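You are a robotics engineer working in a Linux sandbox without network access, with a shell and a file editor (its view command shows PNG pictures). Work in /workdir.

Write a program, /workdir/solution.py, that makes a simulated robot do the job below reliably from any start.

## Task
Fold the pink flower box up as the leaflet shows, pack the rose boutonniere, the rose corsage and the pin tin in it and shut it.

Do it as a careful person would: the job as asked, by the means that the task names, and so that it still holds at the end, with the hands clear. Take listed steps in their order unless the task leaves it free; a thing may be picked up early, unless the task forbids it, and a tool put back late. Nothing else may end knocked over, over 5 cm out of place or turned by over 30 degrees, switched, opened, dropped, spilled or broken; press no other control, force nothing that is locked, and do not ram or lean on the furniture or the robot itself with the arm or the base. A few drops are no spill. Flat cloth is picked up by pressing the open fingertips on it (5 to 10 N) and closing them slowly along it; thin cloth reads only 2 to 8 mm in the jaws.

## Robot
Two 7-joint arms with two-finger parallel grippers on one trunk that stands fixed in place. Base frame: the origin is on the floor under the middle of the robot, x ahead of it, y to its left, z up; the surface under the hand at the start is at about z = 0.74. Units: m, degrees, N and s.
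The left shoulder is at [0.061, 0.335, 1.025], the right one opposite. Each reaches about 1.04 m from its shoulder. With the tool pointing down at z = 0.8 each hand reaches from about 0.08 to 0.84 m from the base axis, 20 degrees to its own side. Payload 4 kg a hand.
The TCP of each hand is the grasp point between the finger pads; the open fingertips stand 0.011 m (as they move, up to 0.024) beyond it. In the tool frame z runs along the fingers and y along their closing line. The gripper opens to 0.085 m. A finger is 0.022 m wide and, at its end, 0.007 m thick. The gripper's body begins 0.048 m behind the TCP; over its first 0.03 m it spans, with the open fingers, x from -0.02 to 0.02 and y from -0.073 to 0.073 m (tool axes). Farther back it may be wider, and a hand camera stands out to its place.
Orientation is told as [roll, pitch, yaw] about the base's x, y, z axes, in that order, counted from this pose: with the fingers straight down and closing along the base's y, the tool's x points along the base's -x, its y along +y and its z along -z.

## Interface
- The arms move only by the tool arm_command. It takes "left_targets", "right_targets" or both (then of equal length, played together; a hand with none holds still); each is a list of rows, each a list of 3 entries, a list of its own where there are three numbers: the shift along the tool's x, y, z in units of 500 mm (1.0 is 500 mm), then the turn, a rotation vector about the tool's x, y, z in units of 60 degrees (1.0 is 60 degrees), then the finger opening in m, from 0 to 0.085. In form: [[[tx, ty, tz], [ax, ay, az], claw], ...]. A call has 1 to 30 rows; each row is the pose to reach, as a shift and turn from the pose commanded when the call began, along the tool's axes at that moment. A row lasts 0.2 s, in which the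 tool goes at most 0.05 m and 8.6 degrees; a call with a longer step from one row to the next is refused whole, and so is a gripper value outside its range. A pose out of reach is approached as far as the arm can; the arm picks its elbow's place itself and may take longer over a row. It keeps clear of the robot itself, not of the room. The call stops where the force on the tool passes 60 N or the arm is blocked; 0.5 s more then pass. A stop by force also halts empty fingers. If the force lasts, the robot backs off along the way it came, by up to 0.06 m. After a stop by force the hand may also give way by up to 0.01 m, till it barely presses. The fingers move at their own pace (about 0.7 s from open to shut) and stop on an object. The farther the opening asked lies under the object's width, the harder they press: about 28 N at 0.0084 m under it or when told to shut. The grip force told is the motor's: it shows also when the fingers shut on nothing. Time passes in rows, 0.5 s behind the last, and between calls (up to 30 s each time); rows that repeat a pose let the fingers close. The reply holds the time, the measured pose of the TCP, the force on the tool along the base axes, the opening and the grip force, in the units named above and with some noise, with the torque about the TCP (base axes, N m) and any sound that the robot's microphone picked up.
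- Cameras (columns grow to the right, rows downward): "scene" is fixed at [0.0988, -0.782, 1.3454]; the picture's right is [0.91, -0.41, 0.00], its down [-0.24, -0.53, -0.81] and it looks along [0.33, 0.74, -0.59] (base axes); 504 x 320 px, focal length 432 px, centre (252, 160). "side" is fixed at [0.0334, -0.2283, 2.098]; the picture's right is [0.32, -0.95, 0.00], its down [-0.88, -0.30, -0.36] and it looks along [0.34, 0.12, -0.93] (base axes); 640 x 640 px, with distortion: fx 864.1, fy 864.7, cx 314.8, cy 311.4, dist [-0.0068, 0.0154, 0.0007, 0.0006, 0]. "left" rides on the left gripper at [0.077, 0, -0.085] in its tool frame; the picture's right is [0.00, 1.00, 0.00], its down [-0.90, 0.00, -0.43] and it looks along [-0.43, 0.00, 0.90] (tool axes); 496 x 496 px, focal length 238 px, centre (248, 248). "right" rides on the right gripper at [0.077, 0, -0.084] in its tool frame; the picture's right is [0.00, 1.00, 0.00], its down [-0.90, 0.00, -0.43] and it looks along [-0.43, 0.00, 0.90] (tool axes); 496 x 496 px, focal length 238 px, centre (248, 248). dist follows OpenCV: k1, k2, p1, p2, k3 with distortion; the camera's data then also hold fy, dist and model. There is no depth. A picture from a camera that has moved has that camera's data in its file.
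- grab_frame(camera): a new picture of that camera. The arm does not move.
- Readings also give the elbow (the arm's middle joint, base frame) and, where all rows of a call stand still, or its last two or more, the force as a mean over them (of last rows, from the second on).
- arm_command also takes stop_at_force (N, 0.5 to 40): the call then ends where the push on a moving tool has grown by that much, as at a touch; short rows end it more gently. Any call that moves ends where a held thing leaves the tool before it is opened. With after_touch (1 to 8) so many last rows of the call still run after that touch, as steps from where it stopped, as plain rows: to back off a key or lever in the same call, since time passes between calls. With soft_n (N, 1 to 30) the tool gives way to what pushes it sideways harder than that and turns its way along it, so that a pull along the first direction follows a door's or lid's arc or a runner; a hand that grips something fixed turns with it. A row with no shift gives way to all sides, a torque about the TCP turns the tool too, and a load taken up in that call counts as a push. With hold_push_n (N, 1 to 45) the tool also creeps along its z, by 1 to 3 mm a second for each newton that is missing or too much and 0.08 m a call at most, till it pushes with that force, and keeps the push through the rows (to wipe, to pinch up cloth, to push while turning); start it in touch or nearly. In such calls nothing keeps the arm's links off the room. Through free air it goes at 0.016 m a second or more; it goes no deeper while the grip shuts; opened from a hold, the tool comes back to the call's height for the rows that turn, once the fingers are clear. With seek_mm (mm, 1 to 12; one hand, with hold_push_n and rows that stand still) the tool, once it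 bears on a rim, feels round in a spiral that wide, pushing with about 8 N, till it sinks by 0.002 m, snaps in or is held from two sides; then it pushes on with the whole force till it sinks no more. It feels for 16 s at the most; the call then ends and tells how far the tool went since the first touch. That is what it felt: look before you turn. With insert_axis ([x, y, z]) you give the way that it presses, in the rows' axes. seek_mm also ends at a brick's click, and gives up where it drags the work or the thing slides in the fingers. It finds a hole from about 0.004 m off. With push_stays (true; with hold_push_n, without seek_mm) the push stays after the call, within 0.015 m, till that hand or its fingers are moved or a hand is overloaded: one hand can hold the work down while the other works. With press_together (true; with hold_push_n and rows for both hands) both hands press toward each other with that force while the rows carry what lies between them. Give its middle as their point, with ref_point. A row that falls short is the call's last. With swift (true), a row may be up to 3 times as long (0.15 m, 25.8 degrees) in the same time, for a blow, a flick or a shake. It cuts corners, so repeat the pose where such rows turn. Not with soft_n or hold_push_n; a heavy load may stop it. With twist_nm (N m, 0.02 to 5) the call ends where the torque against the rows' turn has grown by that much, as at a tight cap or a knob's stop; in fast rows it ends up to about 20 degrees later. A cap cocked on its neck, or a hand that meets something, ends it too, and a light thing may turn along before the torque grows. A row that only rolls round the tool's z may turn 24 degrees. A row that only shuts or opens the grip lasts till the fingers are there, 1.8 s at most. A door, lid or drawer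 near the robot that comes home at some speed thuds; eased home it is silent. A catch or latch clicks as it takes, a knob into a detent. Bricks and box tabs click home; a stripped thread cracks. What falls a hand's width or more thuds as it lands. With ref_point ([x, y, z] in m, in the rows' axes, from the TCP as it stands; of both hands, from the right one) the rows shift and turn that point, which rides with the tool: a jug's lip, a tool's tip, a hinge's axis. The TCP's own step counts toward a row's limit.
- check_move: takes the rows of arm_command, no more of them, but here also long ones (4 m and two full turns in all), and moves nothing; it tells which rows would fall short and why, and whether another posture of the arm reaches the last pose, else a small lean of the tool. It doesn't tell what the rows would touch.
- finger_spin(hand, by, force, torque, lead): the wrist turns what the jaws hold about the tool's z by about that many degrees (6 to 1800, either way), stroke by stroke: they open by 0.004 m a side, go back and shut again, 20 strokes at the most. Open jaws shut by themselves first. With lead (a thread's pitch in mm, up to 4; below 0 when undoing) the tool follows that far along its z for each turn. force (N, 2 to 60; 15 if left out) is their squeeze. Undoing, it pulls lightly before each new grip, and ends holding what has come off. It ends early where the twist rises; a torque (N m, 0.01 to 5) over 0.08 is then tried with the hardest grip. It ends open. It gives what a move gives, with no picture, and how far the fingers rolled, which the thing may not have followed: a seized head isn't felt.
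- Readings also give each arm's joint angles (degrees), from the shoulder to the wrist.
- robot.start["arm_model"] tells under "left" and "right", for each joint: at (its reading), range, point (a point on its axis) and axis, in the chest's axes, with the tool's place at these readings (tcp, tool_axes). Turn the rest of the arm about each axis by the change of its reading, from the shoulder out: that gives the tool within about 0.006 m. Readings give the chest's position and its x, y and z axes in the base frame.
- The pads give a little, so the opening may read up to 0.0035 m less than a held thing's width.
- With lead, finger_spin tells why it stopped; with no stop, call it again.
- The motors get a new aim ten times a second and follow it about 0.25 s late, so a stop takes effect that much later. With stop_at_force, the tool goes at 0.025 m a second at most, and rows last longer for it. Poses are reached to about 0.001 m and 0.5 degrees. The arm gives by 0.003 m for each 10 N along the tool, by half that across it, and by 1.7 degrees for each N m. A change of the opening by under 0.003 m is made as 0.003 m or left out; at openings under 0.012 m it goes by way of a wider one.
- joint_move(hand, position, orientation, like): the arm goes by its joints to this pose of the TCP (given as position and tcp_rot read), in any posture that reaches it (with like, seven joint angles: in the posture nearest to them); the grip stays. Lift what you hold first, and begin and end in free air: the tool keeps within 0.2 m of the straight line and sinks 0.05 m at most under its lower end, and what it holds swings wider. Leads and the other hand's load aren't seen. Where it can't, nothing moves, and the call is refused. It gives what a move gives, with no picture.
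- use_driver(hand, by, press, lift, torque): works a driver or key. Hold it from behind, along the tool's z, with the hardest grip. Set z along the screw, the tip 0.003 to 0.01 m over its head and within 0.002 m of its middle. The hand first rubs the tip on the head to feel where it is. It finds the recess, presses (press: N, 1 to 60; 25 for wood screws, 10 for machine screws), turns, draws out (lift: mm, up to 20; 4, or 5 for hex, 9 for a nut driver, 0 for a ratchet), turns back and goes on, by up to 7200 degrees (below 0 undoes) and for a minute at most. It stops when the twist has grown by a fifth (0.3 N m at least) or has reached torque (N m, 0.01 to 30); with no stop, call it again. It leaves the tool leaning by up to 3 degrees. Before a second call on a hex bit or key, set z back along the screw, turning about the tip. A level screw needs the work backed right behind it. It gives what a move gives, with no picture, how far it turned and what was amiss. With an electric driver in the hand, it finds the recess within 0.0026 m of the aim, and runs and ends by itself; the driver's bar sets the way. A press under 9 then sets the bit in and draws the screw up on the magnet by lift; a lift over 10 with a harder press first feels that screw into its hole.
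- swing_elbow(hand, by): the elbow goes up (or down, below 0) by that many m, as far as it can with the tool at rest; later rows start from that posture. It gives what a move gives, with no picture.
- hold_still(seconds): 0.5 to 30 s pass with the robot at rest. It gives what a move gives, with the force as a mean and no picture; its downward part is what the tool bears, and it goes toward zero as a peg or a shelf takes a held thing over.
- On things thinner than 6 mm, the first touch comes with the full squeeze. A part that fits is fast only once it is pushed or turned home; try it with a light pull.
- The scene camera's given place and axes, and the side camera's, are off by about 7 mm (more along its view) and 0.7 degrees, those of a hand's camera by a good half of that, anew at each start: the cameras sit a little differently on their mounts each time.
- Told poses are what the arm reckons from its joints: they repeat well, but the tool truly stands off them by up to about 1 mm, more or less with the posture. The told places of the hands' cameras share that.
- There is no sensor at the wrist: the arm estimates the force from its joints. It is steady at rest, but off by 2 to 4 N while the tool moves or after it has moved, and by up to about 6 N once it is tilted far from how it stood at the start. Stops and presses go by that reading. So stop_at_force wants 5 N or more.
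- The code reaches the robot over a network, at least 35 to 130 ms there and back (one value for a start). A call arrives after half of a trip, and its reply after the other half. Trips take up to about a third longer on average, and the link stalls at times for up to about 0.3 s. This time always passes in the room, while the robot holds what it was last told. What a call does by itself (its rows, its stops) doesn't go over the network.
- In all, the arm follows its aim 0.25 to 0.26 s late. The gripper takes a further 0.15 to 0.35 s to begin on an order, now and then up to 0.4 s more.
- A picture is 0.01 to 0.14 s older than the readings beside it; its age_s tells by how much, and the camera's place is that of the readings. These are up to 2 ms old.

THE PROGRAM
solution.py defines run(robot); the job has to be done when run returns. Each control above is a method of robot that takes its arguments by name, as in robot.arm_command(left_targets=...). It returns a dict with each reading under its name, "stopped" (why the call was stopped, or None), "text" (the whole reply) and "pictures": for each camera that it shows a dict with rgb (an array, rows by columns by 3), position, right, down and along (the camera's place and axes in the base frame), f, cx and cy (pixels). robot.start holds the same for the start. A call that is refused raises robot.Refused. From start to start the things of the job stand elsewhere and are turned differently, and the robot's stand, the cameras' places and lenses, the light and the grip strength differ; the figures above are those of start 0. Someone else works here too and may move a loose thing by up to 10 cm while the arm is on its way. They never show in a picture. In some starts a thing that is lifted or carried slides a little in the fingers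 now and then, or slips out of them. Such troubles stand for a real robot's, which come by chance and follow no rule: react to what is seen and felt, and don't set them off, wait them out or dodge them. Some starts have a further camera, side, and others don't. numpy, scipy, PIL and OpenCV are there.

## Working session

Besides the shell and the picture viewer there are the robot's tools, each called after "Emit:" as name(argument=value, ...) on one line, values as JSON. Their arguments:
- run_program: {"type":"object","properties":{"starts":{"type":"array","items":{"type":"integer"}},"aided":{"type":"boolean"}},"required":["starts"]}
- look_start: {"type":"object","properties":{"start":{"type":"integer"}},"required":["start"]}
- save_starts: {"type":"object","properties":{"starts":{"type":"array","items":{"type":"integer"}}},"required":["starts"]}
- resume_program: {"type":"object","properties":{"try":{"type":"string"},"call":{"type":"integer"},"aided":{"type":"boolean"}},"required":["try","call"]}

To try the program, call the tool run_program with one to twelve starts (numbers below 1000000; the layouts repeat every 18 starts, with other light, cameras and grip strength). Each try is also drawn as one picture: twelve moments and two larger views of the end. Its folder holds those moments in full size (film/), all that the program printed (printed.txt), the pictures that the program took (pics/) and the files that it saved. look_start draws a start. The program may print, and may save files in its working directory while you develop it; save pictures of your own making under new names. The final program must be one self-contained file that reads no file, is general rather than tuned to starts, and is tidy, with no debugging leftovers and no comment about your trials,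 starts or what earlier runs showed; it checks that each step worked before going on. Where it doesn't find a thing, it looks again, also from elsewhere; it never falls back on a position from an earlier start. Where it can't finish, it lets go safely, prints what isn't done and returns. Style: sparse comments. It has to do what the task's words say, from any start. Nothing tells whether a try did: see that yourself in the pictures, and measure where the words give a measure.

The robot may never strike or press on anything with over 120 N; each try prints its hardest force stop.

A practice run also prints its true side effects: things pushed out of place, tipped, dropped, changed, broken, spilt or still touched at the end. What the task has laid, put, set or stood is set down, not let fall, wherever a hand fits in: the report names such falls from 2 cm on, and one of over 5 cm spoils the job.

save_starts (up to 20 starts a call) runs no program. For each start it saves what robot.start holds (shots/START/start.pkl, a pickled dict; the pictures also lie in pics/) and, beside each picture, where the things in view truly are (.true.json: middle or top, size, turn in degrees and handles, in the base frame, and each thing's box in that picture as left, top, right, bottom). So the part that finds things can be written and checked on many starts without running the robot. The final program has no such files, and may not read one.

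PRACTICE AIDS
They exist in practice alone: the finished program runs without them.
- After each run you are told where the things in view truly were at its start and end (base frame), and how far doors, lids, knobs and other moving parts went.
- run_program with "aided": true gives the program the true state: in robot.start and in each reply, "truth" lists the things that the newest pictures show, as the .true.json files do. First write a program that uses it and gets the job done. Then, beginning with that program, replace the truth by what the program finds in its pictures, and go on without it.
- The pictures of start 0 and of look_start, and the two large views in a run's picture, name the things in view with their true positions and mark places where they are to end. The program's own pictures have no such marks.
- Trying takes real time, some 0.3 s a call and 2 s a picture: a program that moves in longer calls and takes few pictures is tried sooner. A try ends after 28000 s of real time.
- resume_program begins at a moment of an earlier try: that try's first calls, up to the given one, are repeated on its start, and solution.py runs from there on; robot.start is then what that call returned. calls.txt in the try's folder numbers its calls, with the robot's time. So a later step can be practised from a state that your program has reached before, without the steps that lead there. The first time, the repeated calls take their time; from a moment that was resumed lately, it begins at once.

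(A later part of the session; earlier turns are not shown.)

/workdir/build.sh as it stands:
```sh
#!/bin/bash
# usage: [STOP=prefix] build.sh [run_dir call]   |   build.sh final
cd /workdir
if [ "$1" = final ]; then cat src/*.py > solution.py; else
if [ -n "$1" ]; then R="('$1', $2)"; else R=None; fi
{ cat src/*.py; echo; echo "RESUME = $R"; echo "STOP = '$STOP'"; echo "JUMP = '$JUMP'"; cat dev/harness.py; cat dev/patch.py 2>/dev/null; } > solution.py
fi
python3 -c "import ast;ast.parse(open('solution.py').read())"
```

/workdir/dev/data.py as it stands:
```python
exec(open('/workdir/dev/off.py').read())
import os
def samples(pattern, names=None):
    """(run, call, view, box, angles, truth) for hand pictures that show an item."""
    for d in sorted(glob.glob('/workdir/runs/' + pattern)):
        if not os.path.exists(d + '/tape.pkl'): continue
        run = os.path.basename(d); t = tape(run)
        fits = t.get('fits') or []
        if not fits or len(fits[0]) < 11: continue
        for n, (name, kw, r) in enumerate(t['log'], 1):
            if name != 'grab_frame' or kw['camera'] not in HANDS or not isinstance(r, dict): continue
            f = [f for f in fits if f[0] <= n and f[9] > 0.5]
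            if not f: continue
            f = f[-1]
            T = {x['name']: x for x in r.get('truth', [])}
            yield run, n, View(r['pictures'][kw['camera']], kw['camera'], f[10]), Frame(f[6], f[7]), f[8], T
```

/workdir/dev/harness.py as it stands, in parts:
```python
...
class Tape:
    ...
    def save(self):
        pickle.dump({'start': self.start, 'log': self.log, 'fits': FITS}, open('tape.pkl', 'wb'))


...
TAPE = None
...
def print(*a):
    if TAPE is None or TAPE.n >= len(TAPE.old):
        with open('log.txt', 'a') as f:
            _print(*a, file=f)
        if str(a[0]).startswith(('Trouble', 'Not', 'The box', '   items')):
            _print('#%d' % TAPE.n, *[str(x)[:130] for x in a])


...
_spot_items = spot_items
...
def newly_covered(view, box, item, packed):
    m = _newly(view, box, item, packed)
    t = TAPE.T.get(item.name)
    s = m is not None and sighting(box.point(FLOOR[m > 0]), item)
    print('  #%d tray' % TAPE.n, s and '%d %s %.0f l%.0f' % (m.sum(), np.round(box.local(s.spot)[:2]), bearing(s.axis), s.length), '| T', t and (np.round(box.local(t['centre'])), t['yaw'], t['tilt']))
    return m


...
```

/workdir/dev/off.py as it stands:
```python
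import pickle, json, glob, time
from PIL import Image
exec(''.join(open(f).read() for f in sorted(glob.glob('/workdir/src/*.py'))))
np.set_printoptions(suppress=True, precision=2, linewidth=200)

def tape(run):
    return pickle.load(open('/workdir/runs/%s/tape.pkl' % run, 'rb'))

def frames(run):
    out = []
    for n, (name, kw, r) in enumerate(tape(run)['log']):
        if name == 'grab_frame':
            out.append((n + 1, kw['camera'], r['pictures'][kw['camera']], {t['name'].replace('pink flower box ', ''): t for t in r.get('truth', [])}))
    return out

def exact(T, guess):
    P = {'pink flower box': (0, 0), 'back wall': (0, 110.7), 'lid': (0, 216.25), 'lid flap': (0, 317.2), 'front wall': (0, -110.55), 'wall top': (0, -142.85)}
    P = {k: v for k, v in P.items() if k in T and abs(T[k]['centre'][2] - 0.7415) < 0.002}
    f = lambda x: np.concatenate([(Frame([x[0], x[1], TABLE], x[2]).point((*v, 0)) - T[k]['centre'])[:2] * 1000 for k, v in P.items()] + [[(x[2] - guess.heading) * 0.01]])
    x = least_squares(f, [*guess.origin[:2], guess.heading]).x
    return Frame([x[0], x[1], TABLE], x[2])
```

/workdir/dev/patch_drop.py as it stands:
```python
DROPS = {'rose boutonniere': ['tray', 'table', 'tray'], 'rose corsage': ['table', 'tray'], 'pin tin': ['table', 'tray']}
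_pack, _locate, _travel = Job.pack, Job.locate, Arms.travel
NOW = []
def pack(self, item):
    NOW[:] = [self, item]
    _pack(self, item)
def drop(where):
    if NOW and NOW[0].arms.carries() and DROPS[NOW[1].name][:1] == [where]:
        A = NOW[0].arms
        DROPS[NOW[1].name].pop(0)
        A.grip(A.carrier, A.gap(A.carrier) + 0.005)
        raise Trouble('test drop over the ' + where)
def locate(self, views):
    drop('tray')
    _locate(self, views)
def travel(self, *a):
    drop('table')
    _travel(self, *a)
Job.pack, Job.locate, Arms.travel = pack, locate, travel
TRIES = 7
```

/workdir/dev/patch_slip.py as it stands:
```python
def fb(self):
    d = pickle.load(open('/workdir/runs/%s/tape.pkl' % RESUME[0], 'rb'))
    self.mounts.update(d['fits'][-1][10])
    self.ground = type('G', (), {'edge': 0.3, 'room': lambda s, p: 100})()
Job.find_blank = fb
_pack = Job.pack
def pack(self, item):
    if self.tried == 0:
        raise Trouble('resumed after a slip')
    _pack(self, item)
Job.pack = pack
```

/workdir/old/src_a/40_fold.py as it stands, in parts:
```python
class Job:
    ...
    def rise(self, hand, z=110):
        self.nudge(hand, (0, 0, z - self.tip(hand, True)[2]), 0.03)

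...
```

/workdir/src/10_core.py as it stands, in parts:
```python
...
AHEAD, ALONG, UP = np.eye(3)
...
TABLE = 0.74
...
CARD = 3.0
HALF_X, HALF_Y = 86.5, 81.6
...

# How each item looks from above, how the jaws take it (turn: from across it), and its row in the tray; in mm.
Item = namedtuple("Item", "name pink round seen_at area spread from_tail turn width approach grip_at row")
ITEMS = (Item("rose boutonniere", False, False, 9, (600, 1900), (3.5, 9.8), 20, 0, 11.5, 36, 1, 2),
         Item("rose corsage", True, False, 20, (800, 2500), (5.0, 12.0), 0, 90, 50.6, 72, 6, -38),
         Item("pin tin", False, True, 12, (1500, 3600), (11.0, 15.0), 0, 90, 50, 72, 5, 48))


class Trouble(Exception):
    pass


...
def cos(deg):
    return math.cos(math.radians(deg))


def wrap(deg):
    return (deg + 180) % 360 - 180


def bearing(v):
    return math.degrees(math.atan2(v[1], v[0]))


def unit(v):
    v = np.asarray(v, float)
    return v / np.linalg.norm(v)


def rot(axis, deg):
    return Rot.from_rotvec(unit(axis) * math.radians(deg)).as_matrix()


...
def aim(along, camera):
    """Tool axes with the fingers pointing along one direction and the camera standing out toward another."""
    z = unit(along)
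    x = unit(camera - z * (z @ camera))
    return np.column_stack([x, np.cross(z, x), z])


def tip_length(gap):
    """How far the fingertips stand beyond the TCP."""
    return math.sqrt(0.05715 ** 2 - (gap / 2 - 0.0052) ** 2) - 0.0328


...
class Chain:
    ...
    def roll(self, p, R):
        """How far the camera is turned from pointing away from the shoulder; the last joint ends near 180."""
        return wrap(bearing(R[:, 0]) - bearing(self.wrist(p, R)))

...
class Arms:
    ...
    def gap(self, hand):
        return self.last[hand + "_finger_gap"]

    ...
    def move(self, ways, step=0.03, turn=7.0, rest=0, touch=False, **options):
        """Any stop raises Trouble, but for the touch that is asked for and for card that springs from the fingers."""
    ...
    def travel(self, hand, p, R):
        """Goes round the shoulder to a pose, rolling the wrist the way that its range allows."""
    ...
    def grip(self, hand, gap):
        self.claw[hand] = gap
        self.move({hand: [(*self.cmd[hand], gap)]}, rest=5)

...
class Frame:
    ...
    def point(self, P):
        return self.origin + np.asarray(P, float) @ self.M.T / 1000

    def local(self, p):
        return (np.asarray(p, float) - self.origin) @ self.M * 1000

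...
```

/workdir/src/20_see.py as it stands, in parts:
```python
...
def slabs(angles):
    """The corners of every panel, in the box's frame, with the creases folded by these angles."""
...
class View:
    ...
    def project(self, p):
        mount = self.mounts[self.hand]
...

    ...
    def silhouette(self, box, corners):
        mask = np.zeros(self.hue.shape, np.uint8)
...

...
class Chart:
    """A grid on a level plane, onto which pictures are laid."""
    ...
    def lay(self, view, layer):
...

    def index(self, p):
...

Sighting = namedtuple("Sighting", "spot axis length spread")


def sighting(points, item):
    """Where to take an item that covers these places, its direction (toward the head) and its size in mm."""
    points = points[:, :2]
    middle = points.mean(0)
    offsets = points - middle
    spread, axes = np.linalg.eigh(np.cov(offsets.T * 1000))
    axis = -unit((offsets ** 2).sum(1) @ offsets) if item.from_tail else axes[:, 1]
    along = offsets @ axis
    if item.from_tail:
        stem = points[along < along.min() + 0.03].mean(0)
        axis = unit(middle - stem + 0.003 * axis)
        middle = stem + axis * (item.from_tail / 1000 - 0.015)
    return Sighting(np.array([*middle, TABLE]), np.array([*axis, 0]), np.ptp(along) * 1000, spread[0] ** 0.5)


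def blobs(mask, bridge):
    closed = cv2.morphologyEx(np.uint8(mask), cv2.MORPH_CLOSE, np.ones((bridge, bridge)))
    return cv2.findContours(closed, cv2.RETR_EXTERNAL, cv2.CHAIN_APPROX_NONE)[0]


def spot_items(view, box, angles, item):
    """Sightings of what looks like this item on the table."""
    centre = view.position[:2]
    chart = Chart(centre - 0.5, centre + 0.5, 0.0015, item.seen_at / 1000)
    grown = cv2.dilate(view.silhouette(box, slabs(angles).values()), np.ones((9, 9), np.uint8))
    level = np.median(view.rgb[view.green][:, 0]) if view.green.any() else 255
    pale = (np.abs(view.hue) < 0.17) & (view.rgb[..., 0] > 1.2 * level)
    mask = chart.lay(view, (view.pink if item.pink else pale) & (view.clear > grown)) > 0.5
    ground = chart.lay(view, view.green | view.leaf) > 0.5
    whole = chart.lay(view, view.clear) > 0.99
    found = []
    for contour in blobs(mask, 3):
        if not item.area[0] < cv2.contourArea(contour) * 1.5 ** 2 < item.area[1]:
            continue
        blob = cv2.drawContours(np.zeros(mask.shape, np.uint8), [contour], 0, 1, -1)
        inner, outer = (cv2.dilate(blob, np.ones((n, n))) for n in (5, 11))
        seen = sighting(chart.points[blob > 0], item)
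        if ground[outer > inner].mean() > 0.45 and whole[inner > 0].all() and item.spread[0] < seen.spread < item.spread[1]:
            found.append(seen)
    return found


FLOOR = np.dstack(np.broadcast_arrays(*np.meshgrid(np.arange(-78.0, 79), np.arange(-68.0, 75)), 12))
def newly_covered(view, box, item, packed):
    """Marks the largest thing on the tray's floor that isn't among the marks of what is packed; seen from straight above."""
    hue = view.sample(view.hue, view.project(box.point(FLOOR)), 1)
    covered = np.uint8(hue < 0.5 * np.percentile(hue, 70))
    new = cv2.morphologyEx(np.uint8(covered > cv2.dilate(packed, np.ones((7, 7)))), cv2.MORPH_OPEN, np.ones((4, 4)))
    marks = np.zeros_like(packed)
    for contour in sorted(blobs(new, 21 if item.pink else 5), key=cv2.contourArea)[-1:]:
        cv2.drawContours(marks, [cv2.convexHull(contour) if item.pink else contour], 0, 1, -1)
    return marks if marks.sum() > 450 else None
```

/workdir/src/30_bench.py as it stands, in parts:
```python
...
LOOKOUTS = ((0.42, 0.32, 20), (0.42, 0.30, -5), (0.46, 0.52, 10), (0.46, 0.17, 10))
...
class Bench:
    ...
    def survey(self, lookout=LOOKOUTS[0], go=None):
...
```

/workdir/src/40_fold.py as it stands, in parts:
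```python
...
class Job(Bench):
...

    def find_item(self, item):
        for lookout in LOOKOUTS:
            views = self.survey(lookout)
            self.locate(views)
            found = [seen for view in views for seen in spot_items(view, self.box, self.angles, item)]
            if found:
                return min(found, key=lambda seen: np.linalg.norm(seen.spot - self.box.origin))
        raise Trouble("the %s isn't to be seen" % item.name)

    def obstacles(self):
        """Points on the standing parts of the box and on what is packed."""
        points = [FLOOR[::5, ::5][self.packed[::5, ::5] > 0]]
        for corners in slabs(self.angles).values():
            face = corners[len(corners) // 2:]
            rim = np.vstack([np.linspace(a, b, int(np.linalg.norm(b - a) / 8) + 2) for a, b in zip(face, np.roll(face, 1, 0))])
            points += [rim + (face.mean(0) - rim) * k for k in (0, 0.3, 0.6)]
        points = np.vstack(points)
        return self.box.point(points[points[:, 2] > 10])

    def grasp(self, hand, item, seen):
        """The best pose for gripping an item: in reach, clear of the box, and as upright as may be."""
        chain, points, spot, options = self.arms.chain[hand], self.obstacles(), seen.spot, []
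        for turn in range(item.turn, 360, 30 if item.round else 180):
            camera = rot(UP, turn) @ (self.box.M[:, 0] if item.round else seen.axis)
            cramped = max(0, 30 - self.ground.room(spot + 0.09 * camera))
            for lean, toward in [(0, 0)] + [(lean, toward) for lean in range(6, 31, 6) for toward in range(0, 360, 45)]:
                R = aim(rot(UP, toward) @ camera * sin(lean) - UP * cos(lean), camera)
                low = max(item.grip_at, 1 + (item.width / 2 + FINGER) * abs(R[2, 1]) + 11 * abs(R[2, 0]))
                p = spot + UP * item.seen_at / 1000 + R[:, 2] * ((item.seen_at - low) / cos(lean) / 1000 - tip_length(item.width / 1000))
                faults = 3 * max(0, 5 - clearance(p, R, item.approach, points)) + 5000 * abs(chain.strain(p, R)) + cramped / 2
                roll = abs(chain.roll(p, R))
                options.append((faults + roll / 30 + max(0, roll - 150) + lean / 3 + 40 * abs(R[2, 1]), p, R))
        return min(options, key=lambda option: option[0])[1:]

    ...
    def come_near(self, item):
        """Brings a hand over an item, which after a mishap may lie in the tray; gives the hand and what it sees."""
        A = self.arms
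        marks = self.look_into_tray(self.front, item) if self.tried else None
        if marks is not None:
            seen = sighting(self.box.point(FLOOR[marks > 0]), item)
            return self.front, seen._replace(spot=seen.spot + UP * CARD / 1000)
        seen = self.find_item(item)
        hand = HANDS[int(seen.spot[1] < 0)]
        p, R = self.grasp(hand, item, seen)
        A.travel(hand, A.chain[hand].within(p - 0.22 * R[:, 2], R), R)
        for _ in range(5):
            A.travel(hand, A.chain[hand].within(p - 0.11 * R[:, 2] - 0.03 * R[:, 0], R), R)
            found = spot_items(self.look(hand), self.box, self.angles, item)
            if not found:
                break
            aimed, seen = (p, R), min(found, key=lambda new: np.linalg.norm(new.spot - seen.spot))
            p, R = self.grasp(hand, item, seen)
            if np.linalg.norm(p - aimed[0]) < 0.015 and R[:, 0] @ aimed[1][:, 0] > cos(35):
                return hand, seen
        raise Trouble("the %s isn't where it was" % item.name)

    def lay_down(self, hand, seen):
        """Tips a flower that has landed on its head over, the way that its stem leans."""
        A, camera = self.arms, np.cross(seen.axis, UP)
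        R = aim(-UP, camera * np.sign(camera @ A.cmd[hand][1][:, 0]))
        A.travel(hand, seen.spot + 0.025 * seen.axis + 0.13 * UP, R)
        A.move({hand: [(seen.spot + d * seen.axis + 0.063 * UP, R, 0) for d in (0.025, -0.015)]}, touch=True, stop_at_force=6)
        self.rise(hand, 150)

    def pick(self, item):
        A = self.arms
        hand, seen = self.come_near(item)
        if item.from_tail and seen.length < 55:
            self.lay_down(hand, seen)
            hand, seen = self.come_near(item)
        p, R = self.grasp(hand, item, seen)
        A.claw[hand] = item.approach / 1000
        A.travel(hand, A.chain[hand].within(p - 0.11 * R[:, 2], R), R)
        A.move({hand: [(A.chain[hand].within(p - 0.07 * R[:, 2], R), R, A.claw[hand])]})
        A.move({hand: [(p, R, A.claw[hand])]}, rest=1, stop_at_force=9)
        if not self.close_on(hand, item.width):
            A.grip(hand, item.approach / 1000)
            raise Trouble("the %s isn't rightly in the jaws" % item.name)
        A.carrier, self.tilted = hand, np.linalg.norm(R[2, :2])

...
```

Emit:
resume_program(try="034_start17", call=426, aided=true)

```text
start 17: the program ran to its end; ended at 932 s after 77 calls; force stops 0; side effects: boutonniere broken; picture: runs/058_start17/film.png
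truly, at the start (base frame, m): pink flower box middle [0.61, 0.078, 0.741], turned -174.0 degrees; rose boutonniere middle [0.724, -0.297, 0.753], turned -3.0 degrees; pink flower box inside top [0.61, 0.077, 0.743], turned -174.0 degrees; rose corsage middle [0.718, 0.47, 0.755], turned -47.0 degrees; pin tin middle [0.8, -0.382, 0.75], turned 141.0 degrees; pink flower box right lid wing middle [0.528, -0.151, 0.741], turned to 0.0 degrees (shut 90.0, open 0.0); pink flower box lid middle [0.632, -0.137, 0.741], turned to 0.0 degrees (shut 90.0, open 0.0); pink flower box lid flap middle [0.642, -0.237, 0.741], turned to 0.0 degrees (shut 90.0, open 0.0); pink flower box right back ear middle [0.506, -0.041, 0.741], turned to 0.0 degrees (shut 90.0, open 0.0); pink flower box back wall middle [0.621, -0.032, 0.741], turned to -0.0 degrees (shut 90.0, open 0.0); pink flower box right front ear middle [0.484, 0.174, 0.741], turned to -0.0 degrees (shut 90.0, open 0.0); pink flower box left lid wing middle [0.736, -0.13, 0.741], turned to 0.0 degrees (shut 90.0, open 0.0); pink flower box right side middle [0.495, 0.066, 0.741], turned to -0.0 degrees (shut 90.0, open 0.0); pink flower box front wall middle [0.598, 0.189, 0.741], turned to -0.0 degrees (shut 90.0, open 0.0); pink flower box wall top middle [0.595, 0.221, 0.741], turned to -0.0 degrees (shut 90.0, open 0.0); pink flower box inner wall middle [0.592, 0.252, 0.741], turned to -0.0 degrees (shut 90.0, open 0.0)
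truly, at the end (base frame, m): pink flower box middle [0.502, 0.057, 0.741], turned -179.0 degrees; rose boutonniere middle [0.424, -0.48, 0.768], turned -175.0 degrees; pink flower box inside top [0.502, 0.055, 0.743], turned -179.0 degrees; rose corsage middle [0.718, 0.47, 0.755], turned -47.0 degrees; pin tin middle [0.8, -0.382, 0.75], turned 141.0 degrees; pink flower box lid flap middle [0.507, -0.183, 0.899], turned to 63.0 degrees (shut 90.0, open 0.0); pink flower box lid middle [0.506, -0.129, 0.827], turned to -0.0 degrees (shut 90.0, open 0.0); pink flower box right lid wing middle [0.401, -0.134, 0.829], turned to 0.2 degrees (shut 90.0, open 0.0); pink flower box left lid wing middle [0.589, -0.116, 0.846], turned to 86.2 degrees (shut 90.0, open 0.0); pink flower box wall top middle [0.5, 0.135, 0.8], turned to 80.9 degrees (shut 90.0, open 0.0); pink flower box right back ear middle [0.446, -0.025, 0.771], turned to 84.8 degrees (shut 90.0, open 0.0); pink flower box front wall middle [0.5, 0.139, 0.771], turned to 89.6 degrees (shut 90.0, open 0.0); pink flower box inner wall middle [0.5, 0.132, 0.772], turned to 98.3 degrees (shut 90.0, open 0.0); pink flower box back wall middle [0.504, -0.047, 0.76], turned to 39.2 degrees (shut 90.0, open 0.0); pink flower box left back ear middle [0.561, -0.023, 0.771], turned to 84.8 degrees (shut 90.0, open 0.0); pink flower box right side middle [0.415, 0.055, 0.771], turned to 88.7 degrees (shut 90.0, open 0.0)
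truly, parts that move: pink flower box right lid wing turns from 90 (shut) to 0 (open) degrees: 0 at the start, 0 to 0.2 on the way, 0.2 at the end; pink flower box lid turns from 90 (shut) to 0 (open) degrees: 0 at the start, 0 to 0 on the way, -0 at the end; pink flower box lid flap turns from 90 (shut) to 0 (open) degrees: 0 at the start, 0 to 63 on the way, 63 at the end; pink flower box right back ear turns from 90 (shut) to 0 (open) degrees: 0 at the start, 0 to 84.8 on the way, 84.8 at the end; pink flower box back wall turns from 90 (shut) to 0 (open) degrees: -0 at the start, -0 to 39.2 on the way, 39.2 at the end; pink flower box right front ear turns from 90 (shut) to 0 (open) degrees: -0 at the start, -0 to 89.6 on the way, 89.6 at the end; pink flower box left lid wing turns from 90 (shut) to 0 (open) degrees: 0 at the start, 0 to 86.2 on the way, 86.2 at the end; pink flower box right side turns from 90 (shut) to 0 (open) degrees: -0 at the start, -0 to 88.7 on the way, 88.7 at the end
#426 Trouble in packing the rose boutonniere: resumed after a slip
#451 Trouble in packing the rose boutonniere: the rose boutonniere isn't to be seen
#477 Trouble in packing the rose boutonniere: the rose boutonniere isn't where it was
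#503 Trouble in packing the rose boutonniere: the rose boutonniere isn't to be seen
#503    items bout [-90. 537.  28.] t116 cors [ 226. -406.   15.] t0 in [289. 448.  10.] t0
```

```bash
cd /workdir; cat > dev/l.sh <<'E'
#!/bin/bash
grep -v "fit[12] \| out [0-9]" /workdir/runs/$1/log.txt | sed 's/array//; s/  */ /g' | cut -c1-130
E
chmod +x dev/l.sh; dev/l.sh $(ls runs | tail -1)
```

```text
#426 t=826 packing the rose boutonniere
Trouble in packing the rose boutonniere: resumed after a slip
 #435 tray False | T (([-68., 309., 373.]), 0.0, 22)
Trouble in packing the rose boutonniere: the rose boutonniere isn't to be seen
 #457 tray False | T (([-68., 318., 373.]), 1.0, 21)
 #466 heard: thud stopped in row 8 (right hand): the held thing left the tool; the commanded pose is now the measured one
 #474 spot right [0.386 0.282] 89 l124 | T ([0.424, -0.48, 0.768], -175.0, 116)
Trouble in packing the rose boutonniere: the rose boutonniere isn't where it was
 #485 tray False | T (([-89., 537., 28.]), -175.0, 116)
 #487 tray False | T (([-89., 537., 28.]), -175.0, 116)
Trouble in packing the rose boutonniere: the rose boutonniere isn't to be seen
 items bout [-90. 537. 28.] t116 cors [ 226. -406. 15.] t0 in [289. 448. 10.] t0
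```

```bash
cd /workdir; cat > dev/t14.py <<'E'
exec(open('/workdir/dev/data.py').read())
import sys
tiles=[]; name=sys.argv[2]; lo=int(sys.argv[3])
for run,n,v,box,ang,T in samples(sys.argv[1]):
    t=T.get(name)
    c=None
    if n>=lo and t and t['centre'][2]<0.79:
        px=v.project(np.array(t['centre']))
        if 20<px[0]<476 and 20<px[1]<400: c=np.array(t['centre'][:2])
    if len(sys.argv)>4 and n==int(sys.argv[4]): c=np.array(list(map(float,sys.argv[5:7])))
    if c is not None:
        ch=Chart(c-0.09,c+0.0899,0.001,0.009)
        level=np.median(v.rgb[v.green][:,0]); pale=(np.abs(v.hue)<0.17)&(v.rgb[...,0]>1.2*level)
        rgb=np.dstack([ch.lay(v,v.rgb[...,j]) for j in range(3)]); m=np.zeros_like(rgb)
        m[ch.lay(v,v.green)>0.5]=(0,80,0); m[ch.lay(v,v.pink)>0.5]=(255,0,120); m[ch.lay(v,pale)>0.5]=255; m[ch.lay(v,v.leaf)>0.5]=(0,255,0)
        tiles.append(np.vstack([rgb,m])); print(n,v.hand,np.round(v.position,2),(ch.lay(v,pale)>0.5).sum())
Image.fromarray(np.hstack(tiles[:7]).clip(0,255).astype(np.uint8)).save('/tmp/b.png')
E
python3 dev/t14.py 058_start17 "rose boutonniere" 467 474 0.386 0.282
```

```text
470 right [ 0.52 -0.46  1.22] 7077
474 right [ 0.52 -0.11  1.22] 1720
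483 right [ 0.46 -0.26  1.23] 10024
491 right [ 0.46 -0.26  1.23] 9984
495 right [ 0.5  -0.24  1.2 ] 10597
499 right [ 0.52 -0.46  1.22] 6823
503 right [ 0.52 -0.11  1.22] 11240
```

View /tmp/b.png

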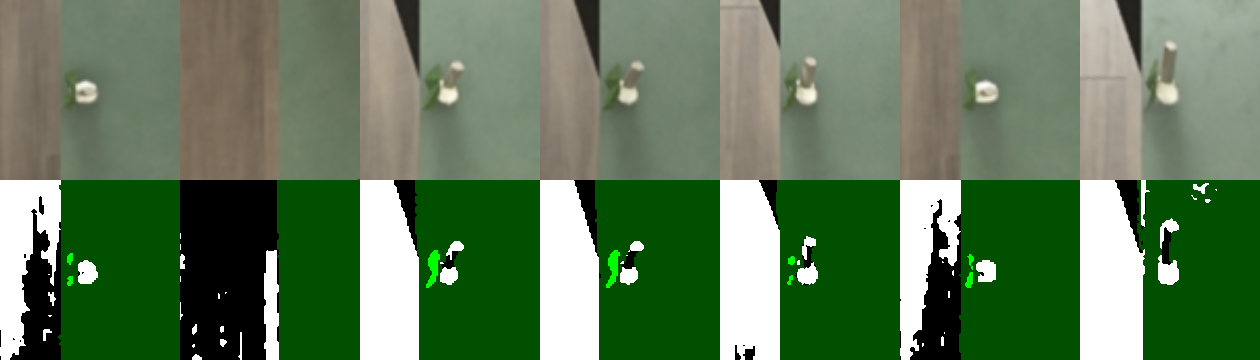

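```bash
cd /workdir; python3 - <<'E'
s=open('src/20_see.py').read()
a=s.index('def sighting('); b=s.index('def blobs(')
s=s[:a]+'''def sighting(points, item, leaves):
    """Where to take an item that covers these places, its direction (toward the head) and its size in mm."""
    middle = points.mean(0)
    spread, axes = np.linalg.eigh(np.cov(points[:, :2].T * 1000))
    axis = np.array([*axes[:, 1], 0])
    weights = np.vstack([points, *leaves]) @ axis
    if ((weights - weights.mean()) ** 3).sum() > 0:
        axis = -axis
    along = points @ axis
    if item.from_tail and np.ptp(along) > STANDING / 1000:
        middle = points[along < along.min() + 0.03].mean(0) + axis * (item.from_tail / 1000 - 0.015)
    return Sighting(np.array([*middle[:2], TABLE]), axis, np.ptp(along) * 1000, spread[0] ** 0.5)


'''+s[b:]
s=s.replace("def sighting(points, item, leaves):","def sighting(points, item, leaves=()):")
s=s.replace('''    ground = chart.lay(view, view.green | view.leaf) > 0.5
''','''    ground, leaf = chart.lay(view, view.green | view.leaf) > 0.5, chart.lay(view, view.leaf) > 0.5
''')
s=s.replace('''        inner, outer = (cv2.dilate(blob, np.ones((n, n))) for n in (5, 11))
        seen = sighting(chart.points[blob > 0], item)
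        if ground[outer > inner].mean() > 0.45 and whole[inner > 0].all() and item.spread[0] < seen.spread < item.spread[1]:
''','''        inner, outer, near = (cv2.dilate(blob, np.ones((n, n))) > 0 for n in (5, 11, 25))
        seen = sighting(chart.points[blob > 0], item, chart.points[leaf & near])
        if ground[outer > inner].mean() > 0.6 and whole[inner].all() and item.spread[0] < seen.spread < item.spread[1] and seen.length < 95:
''')
open('src/20_see.py','w').write(s)
s=open('src/10_core.py').read()
s=s.replace('''11.5, 36, 1, 2),''','''11.5, 36, 1, 2),''').replace('''(11.0, 15.0), 0, 90, 50, 72, 5, 48))
''','''(11.0, 15.0), 0, 90, 50, 72, 5, 48))
STANDING = 56  # a boutonniere that looks shorter stands on its head
''')
open('src/10_core.py','w').write(s)
E
cat > dev/t15.py <<'E'
exec(open('/workdir/dev/data.py').read())
import sys, collections
C=collections.Counter(); E={i.name:[] for i in ITEMS}
for run,n,v,box,ang,T in samples(sys.argv[1]):
    if v.position[2]<TABLE+0.18 or (v.position[2]<TABLE+0.44 and not 0.19<v.position[2]-TABLE<0.225): continue
    near=v.position[2]<TABLE+0.3
    for i in ITEMS:
        if len(sys.argv)>2: i=i._replace(area=(int(sys.argv[2]),i.area[1]),spread=(3,i.spread[1])) if not i.round else i
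        t=T.get(i.name); S=spot_items(v,box,ang,i); hit=False
        for s in S:
            if t and np.linalg.norm(s.spot[:2]-t['centre'][:2])<0.035:
                hit=True; E[i.name].append((near,s.length,abs(wrap(bearing(s.axis)-t['yaw'])) if i.from_tail else 0))
            else: C[i.name,'false']+=1; print('FP',run,n,i.name,np.round(s.spot[:2],2),'%.0f %.1f'%(s.length,s.spread),[k for k,x in T.items() if 'box' not in k and np.linalg.norm(s.spot[:2]-x['centre'][:2])<0.06])
        if t and t['centre'][2]<0.775 and np.abs(box.local(t['centre'])[:2]).max()>110:
            px=v.project(np.array(t['centre']))
            if 40<px[0]<456 and 40<px[1]<250:
                C[i.name,near,hit]+=1
print(sorted(C.items(),key=str))
for k,e in E.items():
    e=np.array(e); print(k,[np.percentile(e[e[:,0]==m,j],[0,5,50,95,100]).round() for m in (0,1) for j in (1,2)])
E
python3 dev/t15.py '04[467]*' | tail -22; python3 dev/t15.py '04[467]*' 250 > /tmp/o.txt; grep -c FP /tmp/o.txt; grep FP /tmp/o.txt | shuf -n 14; tail -4 /tmp/o.txt
```

```text
[(('pin tin', np.False_, True), 87), (('pin tin', np.True_, False), 1), (('pin tin', np.True_, True), 16), (('rose boutonniere', np.False_, False), 1), (('rose boutonniere', np.False_, True), 38), (('rose boutonniere', np.True_, True), 17), (('rose corsage', np.False_, True), 61), (('rose corsage', np.True_, False), 4), (('rose corsage', np.True_, True), 13)]
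rose boutonniere [array([65., 65., 68., 74., 75.]), array([0., 1., 3., 5., 5.]), array([63., 63., 65., 65., 66.]), array([0., 0., 1., 2., 2.])]
rose corsage [array([50., 50., 52., 59., 60.]), array([0., 0., 0., 0., 0.]), array([50., 50., 52., 54., 54.]), array([0., 0., 0., 0., 0.])]
pin tin [array([50., 52., 53., 54., 56.]), array([0., 0., 0., 0., 0.]), array([51., 51., 52., 52., 53.]), array([0., 0., 0., 0., 0.])]
4
FP 047_start0 355 rose boutonniere [ 0.3  -0.14] 40 3.2 []
FP 047_start0 339 rose boutonniere [ 0.29 -0.14] 49 3.3 []
FP 047_start22 396 rose boutonniere [ 0.25 -0.19] 52 5.8 []
FP 044_start15 42 rose boutonniere [0.77 0.2 ] 25 5.6 ['rose corsage']
[(('pin tin', np.False_, True), 87), (('pin tin', np.True_, False), 1), (('pin tin', np.True_, True), 16), (('rose boutonniere', 'false'), 4), (('rose boutonniere', np.False_, True), 39), (('rose boutonniere', np.True_, True), 17), (('rose corsage', np.False_, True), 61), (('rose corsage', np.True_, False), 4), (('rose corsage', np.True_, True), 13)]
rose boutonniere [array([23., 64., 68., 74., 75.]), array([0., 1., 3., 5., 6.]), array([63., 63., 65., 65., 66.]), array([0., 0., 1., 2., 2.])]
rose corsage [array([50., 50., 52., 59., 60.]), array([0., 0., 0., 0., 0.]), array([50., 50., 52., 54., 54.]), array([0., 0., 0., 0., 0.])]
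pin tin [array([50., 52., 53., 54., 56.]), array([0., 0., 0., 0., 0.]), array([51., 51., 52., 52., 53.]), array([0., 0., 0., 0., 0.])]
```

```bash
cd /workdir; python3 dev/t14.py 035_start17 "rose corsage" 459
```

```text
463 left [0.46 0.36 1.22] 3009
468 left [0.46 0.36 1.22] 3033
472 left [0.5 0.3 1.2] 2672
480 left [0.52 0.17 1.22] 2738
481 right [ 0.52 -0.17  1.22] 2759
484 left [0.46 0.36 1.23] 3085
488 left [0.46 0.36 1.23] 3089
492 left [0.5 0.3 1.2] 2641
500 left [0.52 0.17 1.22] 2680
501 right [ 0.52 -0.17  1.22] 2793
504 left [0.46 0.36 1.23] 2981
508 left [0.46 0.36 1.23] 3010
512 left [0.5 0.3 1.2] 2845
520 left [0.52 0.17 1.22] 2769
521 right [ 0.52 -0.17  1.22] 2963
```

View /tmp/b.png

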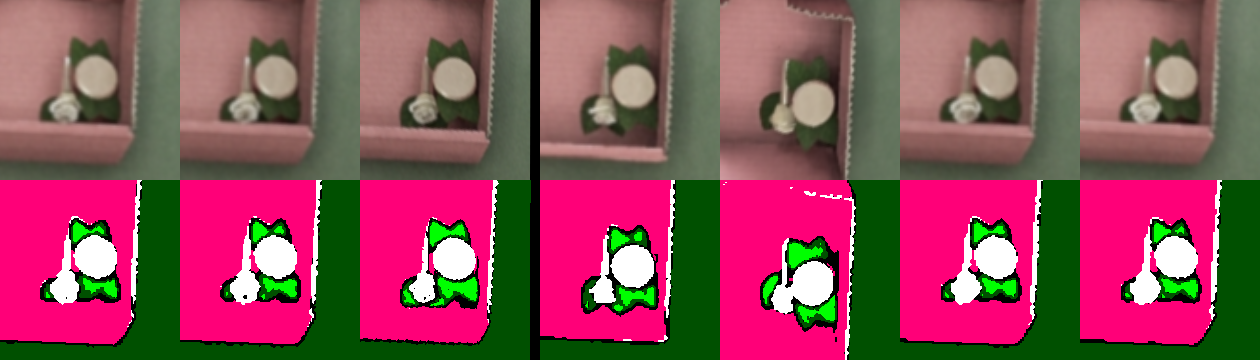

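```bash
cd /workdir; python3 - <<'E'
s=open('src/10_core.py').read()
a=s.index('# How each item looks from above'); b=s.index('class Trouble')
s=s[:a]+'''# How a thing looks from above: pink or pale, at which height, its area and its spread, and the least area of leaves round it.
Look = namedtuple("Look", "pink height area spread leaves")
# An item's looks (as it is laid out, and tumbled), how the jaws take it (turn: from across it) and its row in the tray; in mm.
Item = namedtuple("Item", "name looks round from_tail turn width approach grip_at row")
ITEMS = (Item("rose boutonniere", (Look(False, 9, (600, 1900), (3.5, 9.8), 0), Look(False, 9, (250, 900), (3, 9.8), 0)), False, 20, 0, 11.5, 36, 1, 2),
         Item("rose corsage", (Look(True, 20, (800, 2500), (5, 12), 0), Look(False, 26, (900, 2200), (8, 13), 200)), False, 0, 90, 50.6, 72, 6, -38),
         Item("pin tin", (Look(False, 12, (1500, 3600), (11, 15), 0),), True, 0, 90, 50, 72, 5, 48))
STANDING = 56  # a boutonniere that looks shorter stands on its head


'''+s[b:]
open('src/10_core.py','w').write(s)
s=open('src/20_see.py').read()
a=s.index('Sighting = '); b=s.index('FLOOR = ')
s=s[:a]+'''Sighting = namedtuple("Sighting", "spot axis length spread")


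def sighting(item, points, leaves=()):
    """Where to take an item that covers these places, its direction (toward the head) and its size in mm."""
    middle, whole = points.mean(0), np.vstack([points, *leaves])
    spread, axes = np.linalg.eigh(np.cov(points[:, :2].T * 1000))
    if spread[1] < 1.5 * spread[0]:
        axes = np.linalg.eigh(np.cov(whole[:, :2].T))[1]
    axis = np.array([*axes[:, 1], 0])
    if (((whole - whole.mean(0)) @ axis) ** 3).sum() > 0:
        axis = -axis
    along = points @ axis
    if item.from_tail and np.ptp(along) > STANDING / 1000:
        middle = points[along < along.min() + 0.03].mean(0) + axis * (item.from_tail / 1000 - 0.015)
    return Sighting(middle, axis, np.ptp(along) * 1000, spread[0] ** 0.5)


def blobs(mask, bridge):
    closed = cv2.morphologyEx(np.uint8(mask), cv2.MORPH_CLOSE, np.ones((bridge, bridge)))
    return cv2.findContours(closed, cv2.RETR_EXTERNAL, cv2.CHAIN_APPROX_NONE)[0]


def spot_items(view, box, angles, item, look):
    """Sightings of what has this look, on the table."""
    centre = view.position[:2]
    chart = Chart(centre - 0.5, centre + 0.5, 0.0015, look.height / 1000)
    grown = cv2.dilate(view.silhouette(box, slabs(angles).values()), np.ones((9, 9), np.uint8))
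    level = np.median(view.rgb[view.green][:, 0]) if view.green.any() else 255
    pale = (np.abs(view.hue) < 0.17) & (view.rgb[..., 0] > 1.2 * level)
    mask = chart.lay(view, (view.pink if look.pink else pale) & (view.clear > grown)) > 0.5
    ground, leaf = chart.lay(view, view.green | view.leaf) > 0.5, chart.lay(view, view.leaf) > 0.5
    whole = chart.lay(view, view.clear) > 0.99
    found = []
    for contour in blobs(mask, 3):
        if not look.area[0] < cv2.contourArea(contour) * 1.5 ** 2 < look.area[1]:
            continue
        blob = cv2.drawContours(np.zeros(mask.shape, np.uint8), [contour], 0, 1, -1)
        inner, outer, near = (cv2.dilate(blob, np.ones((n, n))) > 0 for n in (5, 11, 31))
        seen = sighting(item, chart.points[blob > 0], chart.points[leaf & near])
        apart = ground[outer > inner].mean() > 0.55 and whole[inner].all()
        if apart and look.spread[0] < seen.spread < look.spread[1] and seen.length < 95 and leaf[near].sum() * 1.5 ** 2 >= look.leaves:
            found.append(seen)
    return found


'''+s[b:]
s=s.replace("blobs(new, 21 if item.pink else 5)","blobs(new, 21 if pink else 5)").replace("cv2.convexHull(contour) if item.pink else contour","cv2.convexHull(contour) if pink else contour")
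s=s.replace("    marks = np.zeros_like(packed)\n","    marks, pink = np.zeros_like(packed), item.looks[0].pink\n")
open('src/20_see.py','w').write(s)

s=open('src/40_fold.py').read()
a=s.index('    def find_item('); b=s.index('    def obstacles(')
s=s[:a]+'''    def nearest(self, views, item, place):
        """The item's sighting next to a place, or None; after a mishap it may have tumbled."""
        for look in item.looks if self.tried else item.looks[:1]:
            found = [seen for view in views for seen in spot_items(view, self.box, self.angles, item, look)]
            if found:
                return min(found, key=lambda seen: np.linalg.norm(seen.spot - place))
        return None

    def find_item(self, item):
        for lookout in LOOKOUTS:
            views = self.survey(lookout)
            self.locate(views)
            seen = self.nearest(views, item, self.box.origin)
            if seen:
                return seen
        raise Trouble("the %s isn't to be seen" % item.name)

'''+s[b:]
s=s.replace('''        chain, points, spot, options = self.arms.chain[hand], self.obstacles(), seen.spot, []
''','''        chain, points, spot, options = self.arms.chain[hand], self.obstacles(), seen.spot, []
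        height = (spot[2] - TABLE) * 1000 - (CARD if self.in_tray(spot) else 0)
''')
s=s.replace("p = spot + UP * item.seen_at / 1000 + R[:, 2] * ((item.seen_at - low) / cos(lean) / 1000 - tip_length(item.width / 1000))",
            "p = spot + R[:, 2] * ((height - low) / cos(lean) / 1000 - tip_length(item.width / 1000))")
s=s.replace('''    def obstacles(self):''','''    def in_tray(self, spot):
        return np.abs(self.box.local(spot)).max() < HALF_X

    def obstacles(self):''')
s=s.replace('''            seen = sighting(self.box.point(FLOOR[marks > 0]), item)
            return self.front, seen._replace(spot=seen.spot + UP * CARD / 1000)
''','''            return self.front, sighting(item, self.box.point(FLOOR[marks > 0]))
''')
s=s.replace('''            found = spot_items(self.look(hand), self.box, self.angles, item)
            if not found:
                break
            aimed, seen = (p, R), min(found, key=lambda new: np.linalg.norm(new.spot - seen.spot))
            p, R = self.grasp(hand, item, seen)
            if np.linalg.norm(p - aimed[0]) < 0.015 and R[:, 0] @ aimed[1][:, 0] > cos(35):
''','''            aimed, seen = (p, R), self.nearest([self.look(hand)], item, seen.spot)
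            if not seen:
                break
            p, R = self.grasp(hand, item, seen)
            if np.linalg.norm(p - aimed[0]) < 0.015 and R[:, 0] @ aimed[1][:, 0] > cos(35) or item.from_tail and seen.length < STANDING:
''')
a=s.index('    def lay_down('); b=s.index('    def pick(')
s=s[:a]+'''    def lay_down(self, hand, spot):
        """Tips a flower that stands on its head over: toward the tray's middle or, on the table, away from the near edge."""
        A, foot = self.arms, np.array([spot[0], spot[1], TABLE])
        way = unit(self.box.origin - foot + 0.005 * AHEAD) if self.in_tray(spot) else AHEAD
        R = min((aim(-UP, np.cross(way, UP) * s) for s in (-1, 1)), key=lambda R: abs(A.chain[hand].roll(foot, R)))
        A.travel(hand, foot - 0.02 * way + 0.13 * UP, R)
        A.move({hand: [(foot + d * way + 0.059 * UP, R, 0) for d in (-0.02, 0.03)]}, touch=True, stop_at_force=6)
        self.rise(hand, 150)

'''+s[b:]
s=s.replace('''seen.length < 55:
            self.lay_down(hand, seen)''','''seen.length < STANDING:
            self.lay_down(hand, seen.spot)''')
open('src/40_fold.py','w').write(s)
s=open('dev/harness.py').read()
s=s.replace('''def spot_items(view, box, angles, item):
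    r = _spot_items(view, box, angles, item)''','''def spot_items(view, box, angles, item, look):
    r = _spot_items(view, box, angles, item, look)''').replace("sighting(box.point(FLOOR[m > 0]), item)","sighting(item, box.point(FLOOR[m > 0]))")
open('dev/harness.py','w').write(s)
s=open('dev/t15.py').read()
s=s.replace("        if len(sys.argv)>2: i=i._replace(area=(int(sys.argv[2]),i.area[1]),spread=(3,i.spread[1])) if not i.round else i\n","").replace("spot_items(v,box,ang,i)","spot_items(v,box,ang,i,i.looks[-1 if len(sys.argv)>2 else 0])")
open('dev/t15.py','w').write(s)
E
python3 dev/t15.py '04[467]*' | tail -5;  python3 dev/t15.py '04[467]*' 1 | grep FP | grep -v "pin tin \["| shuf -n 8
cat > dev/patch.py <<'E'
exec(open('/workdir/dev/patch_slip.py').read())
E
JUMP="packing the rose b" STOP="packing the rose b" ./build.sh 058_start17 477; tail -3 runs/058_start17/calls.txt | cut -c1-150; sed -n 1,3p runs/058_start17/calls.txt | cut -c1-200
```

```text
FP 047_start14 388 rose boutonniere [0.34 0.05] 74 5.5 []
[(('pin tin', np.False_, True), 87), (('pin tin', np.True_, False), 1), (('pin tin', np.True_, True), 16), (('rose boutonniere', 'false'), 1), (('rose boutonniere', np.False_, False), 1), (('rose boutonniere', np.False_, True), 38), (('rose boutonniere', np.True_, True), 17), (('rose corsage', np.False_, True), 61), (('rose corsage', np.True_, False), 4), (('rose corsage', np.True_, True), 13)]
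rose boutonniere [array([65., 65., 68., 74., 75.]), array([0., 1., 3., 5., 5.]), array([63., 63., 65., 65., 66.]), array([0., 0., 1., 2., 2.])]
rose corsage [array([50., 50., 52., 59., 60.]), array([0., 0., 0., 0., 0.]), array([50., 50., 52., 54., 54.]), array([0., 0., 0., 0., 0.])]
pin tin [array([50., 52., 53., 54., 56.]), array([0., 0., 0., 0., 0.]), array([51., 51., 52., 52., 53.]), array([0., 0., 0., 0., 0.])]
FP 044_start27 52 rose boutonniere [0.33 0.25] 21 5.0 ['rose corsage']
FP 047_start0 339 rose boutonniere [ 0.29 -0.14] 49 3.3 []
FP 044_start15 42 rose boutonniere [0.77 0.2 ] 25 5.6 ['rose corsage']
FP 047_start22 396 rose boutonniere [ 0.25 -0.19] 52 5.8 []
FP 047_start14 388 rose boutonniere [0.34 0.05] 74 5.5 []
FP 044_start27 41 rose boutonniere [0.33 0.25] 20 5.0 ['rose corsage']
FP 047_start0 355 rose boutonniere [ 0.3  -0.14] 40 3.2 []
501 931.5 s arm_command
502 931.6 s grab_frame
503 931.7 s grab_frame
1 1.1 s arm_command
2 2.9 s arm_command
3 11.3 s joint_moveTraceback (most recent call last):
  File "/workdir/dev/t15.py", line 19, in <module>
    e=np.array(e); print(k,[np.percentile(e[e[:,0]==m,j],[0,5,50,95,100]).round() for m in (0,1) for j in (1,2)])
                                            ~^^^^^
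IndexError: too many indices for array: array is 1-dimensional, but 2 were indexed
```

```bash
cd /workdir; python3 - <<'E'
s=open('src/40_fold.py').read()
s=s.replace("for seen in spot_items(view, self.box, self.angles, item, look)]","for seen in spot_items(view, self.box, self.angles, item, look) if seen.spot[0] > self.ground.edge + 0.01]")
open('src/40_fold.py','w').write(s)
s=open('dev/patch_slip.py').read().replace("'edge': 0.3","'edge': 0.392")
open('dev/patch_slip.py','w').write(s)
E
cp dev/patch_slip.py dev/patch.py; JUMP="packing the rose b" STOP="packing the rose b" ./build.sh 058_start17 477
```

```text
(no output)
```

Emit:
resume_program(try="058_start17", call=477, aided=true)

```text
start 17: the program ran to its end; ended at 991 s after 70 calls; force stops 0; side effects: boutonniere is still touched; picture: runs/059_start17/film.png
truly, at the start (base frame, m): pink flower box middle [0.61, 0.078, 0.741], turned -174.0 degrees; rose boutonniere middle [0.724, -0.297, 0.753], turned -3.0 degrees; pink flower box inside top [0.61, 0.077, 0.743], turned -174.0 degrees; rose corsage middle [0.718, 0.47, 0.755], turned -47.0 degrees; pin tin middle [0.8, -0.382, 0.75], turned 141.0 degrees; pink flower box right lid wing middle [0.528, -0.151, 0.741], turned to 0.0 degrees (shut 90.0, open 0.0); pink flower box lid middle [0.632, -0.137, 0.741], turned to 0.0 degrees (shut 90.0, open 0.0); pink flower box lid flap middle [0.642, -0.237, 0.741], turned to 0.0 degrees (shut 90.0, open 0.0); pink flower box right back ear middle [0.506, -0.041, 0.741], turned to 0.0 degrees (shut 90.0, open 0.0); pink flower box back wall middle [0.621, -0.032, 0.741], turned to -0.0 degrees (shut 90.0, open 0.0); pink flower box right front ear middle [0.484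, 0.174, 0.741], turned to -0.0 degrees (shut 90.0, open 0.0); pink flower box left lid wing middle [0.736, -0.13, 0.741], turned to 0.0 degrees (shut 90.0, open 0.0); pink flower box right side middle [0.495, 0.066, 0.741], turned to -0.0 degrees (shut 90.0, open 0.0); pink flower box front wall middle [0.598, 0.189, 0.741], turned to -0.0 degrees (shut 90.0, open 0.0); pink flower box wall top middle [0.595, 0.221, 0.741], turned to -0.0 degrees (shut 90.0, open 0.0); pink flower box inner wall middle [0.592, 0.252, 0.741], turned to -0.0 degrees (shut 90.0, open 0.0)
truly, at the end (base frame, m): pink flower box middle [0.502, 0.057, 0.741], turned -179.0 degrees; rose boutonniere middle [0.481, -0.11, 1.112], turned 1.0 degrees; pink flower box inside top [0.502, 0.055, 0.743], turned -179.0 degrees; rose corsage middle [0.718, 0.47, 0.755], turned -47.0 degrees; pin tin middle [0.8, -0.382, 0.75], turned 141.0 degrees; pink flower box lid flap middle [0.507, -0.183, 0.899], turned to 63.0 degrees (shut 90.0, open 0.0); pink flower box lid middle [0.506, -0.129, 0.827], turned to -0.0 degrees (shut 90.0, open 0.0); pink flower box right lid wing middle [0.401, -0.134, 0.829], turned to 0.2 degrees (shut 90.0, open 0.0); pink flower box left lid wing middle [0.589, -0.116, 0.846], turned to 86.2 degrees (shut 90.0, open 0.0); pink flower box wall top middle [0.5, 0.135, 0.8], turned to 80.9 degrees (shut 90.0, open 0.0); pink flower box right back ear middle [0.446, -0.025, 0.771], turned to 84.8 degrees (shut 90.0, open 0.0); pink flower box front wall middle [0.5, 0.139, 0.771], turned to 89.6 degrees (shut 90.0, open 0.0); pink flower box inner wall middle [0.5, 0.132, 0.772], turned to 98.3 degrees (shut 90.0, open 0.0); pink flower box back wall middle [0.504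, -0.047, 0.76], turned to 39.2 degrees (shut 90.0, open 0.0); pink flower box left back ear middle [0.561, -0.023, 0.771], turned to 84.8 degrees (shut 90.0, open 0.0); pink flower box right side middle [0.415, 0.055, 0.771], turned to 88.7 degrees (shut 90.0, open 0.0)
truly, parts that move: pink flower box right lid wing turns from 90 (shut) to 0 (open) degrees: 0 at the start, 0 to 0.2 on the way, 0.2 at the end; pink flower box lid turns from 90 (shut) to 0 (open) degrees: 0 at the start, 0 to 0 on the way, -0 at the end; pink flower box lid flap turns from 90 (shut) to 0 (open) degrees: 0 at the start, 0 to 63 on the way, 63 at the end; pink flower box right back ear turns from 90 (shut) to 0 (open) degrees: 0 at the start, 0 to 84.8 on the way, 84.8 at the end; pink flower box back wall turns from 90 (shut) to 0 (open) degrees: -0 at the start, -0 to 39.2 on the way, 39.2 at the end; pink flower box right front ear turns from 90 (shut) to 0 (open) degrees: -0 at the start, -0 to 89.6 on the way, 89.6 at the end; pink flower box left lid wing turns from 90 (shut) to 0 (open) degrees: 0 at the start, 0 to 86.2 on the way, 86.2 at the end; pink flower box right side turns from 90 (shut) to 0 (open) degrees: -0 at the start, -0 to 88.7 on the way, 88.7 at the end
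#477 Trouble in packing the rose boutonniere: resumed after a slip
#501 Trouble in packing the rose boutonniere: the rose boutonniere isn't to be seen
#523 Trouble in packing the rose boutonniere: the rose boutonniere isn't to be seen
#547 Trouble in packing the rose boutonniere: the rose boutonniere isn't to be seen
#547    items bout [-24. 169. 372.] t11 cors [ 226. -406.   15.] t0 in [289. 448.  10.] t0
```

```bash
cd /workdir; dev/l.sh $(ls runs | tail -1)
```

```text
#477 t=900 packing the rose boutonniere
Trouble in packing the rose boutonniere: resumed after a slip
 #485 tray False | T (([-68., 316., 374.]), 0.0, 21)
Trouble in packing the rose boutonniere: the rose boutonniere isn't to be seen
 #507 tray False | T (([-67., 318., 374.]), 1.0, 20)
Trouble in packing the rose boutonniere: the rose boutonniere isn't to be seen
 #529 tray False | T (([-67., 317., 374.]), 1.0, 19)
 #531 tray False | T (([-67., 317., 374.]), 1.0, 19)
Trouble in packing the rose boutonniere: the rose boutonniere isn't to be seen
 items bout [-24. 169. 372.] t11 cors [ 226. -406. 15.] t0 in [289. 448. 10.] t0
```

```bash
cd /workdir; python3 - <<'E'
s=open('dev/patch_drop.py').read()
s=s.replace("'rose boutonniere': ['tray', 'table', 'tray']","'rose boutonniere': ['table', 'tray', 'tray']")
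s=s.replace('''        A.grip(A.carrier, A.gap(A.carrier) + 0.005)
''','''        p, R = A.cmd[A.carrier]
        head = np.array(TAPE.T['rose boutonniere']['centre']) - p if where == 'tray' else R[:, 0]
        s = np.sign(head @ R[:, 0])
        A.move({A.carrier: [(p + UP * 0.02, R @ rot([0, 1, 0], -s * 55), A.claw[A.carrier])]}, rest=2)
        A.grip(A.carrier, A.gap(A.carrier) + 0.012)
        A.move({A.carrier: [(p + UP * 0.06, R, A.claw[A.carrier])]})
''').replace("TRIES = 7","TRIES = 8")
open('dev/patch.py','w').write(s)
E
JUMP="packing the rose b" STOP="packing the rose b" ./build.sh 047_start0 336
```

```text
(no output)
```

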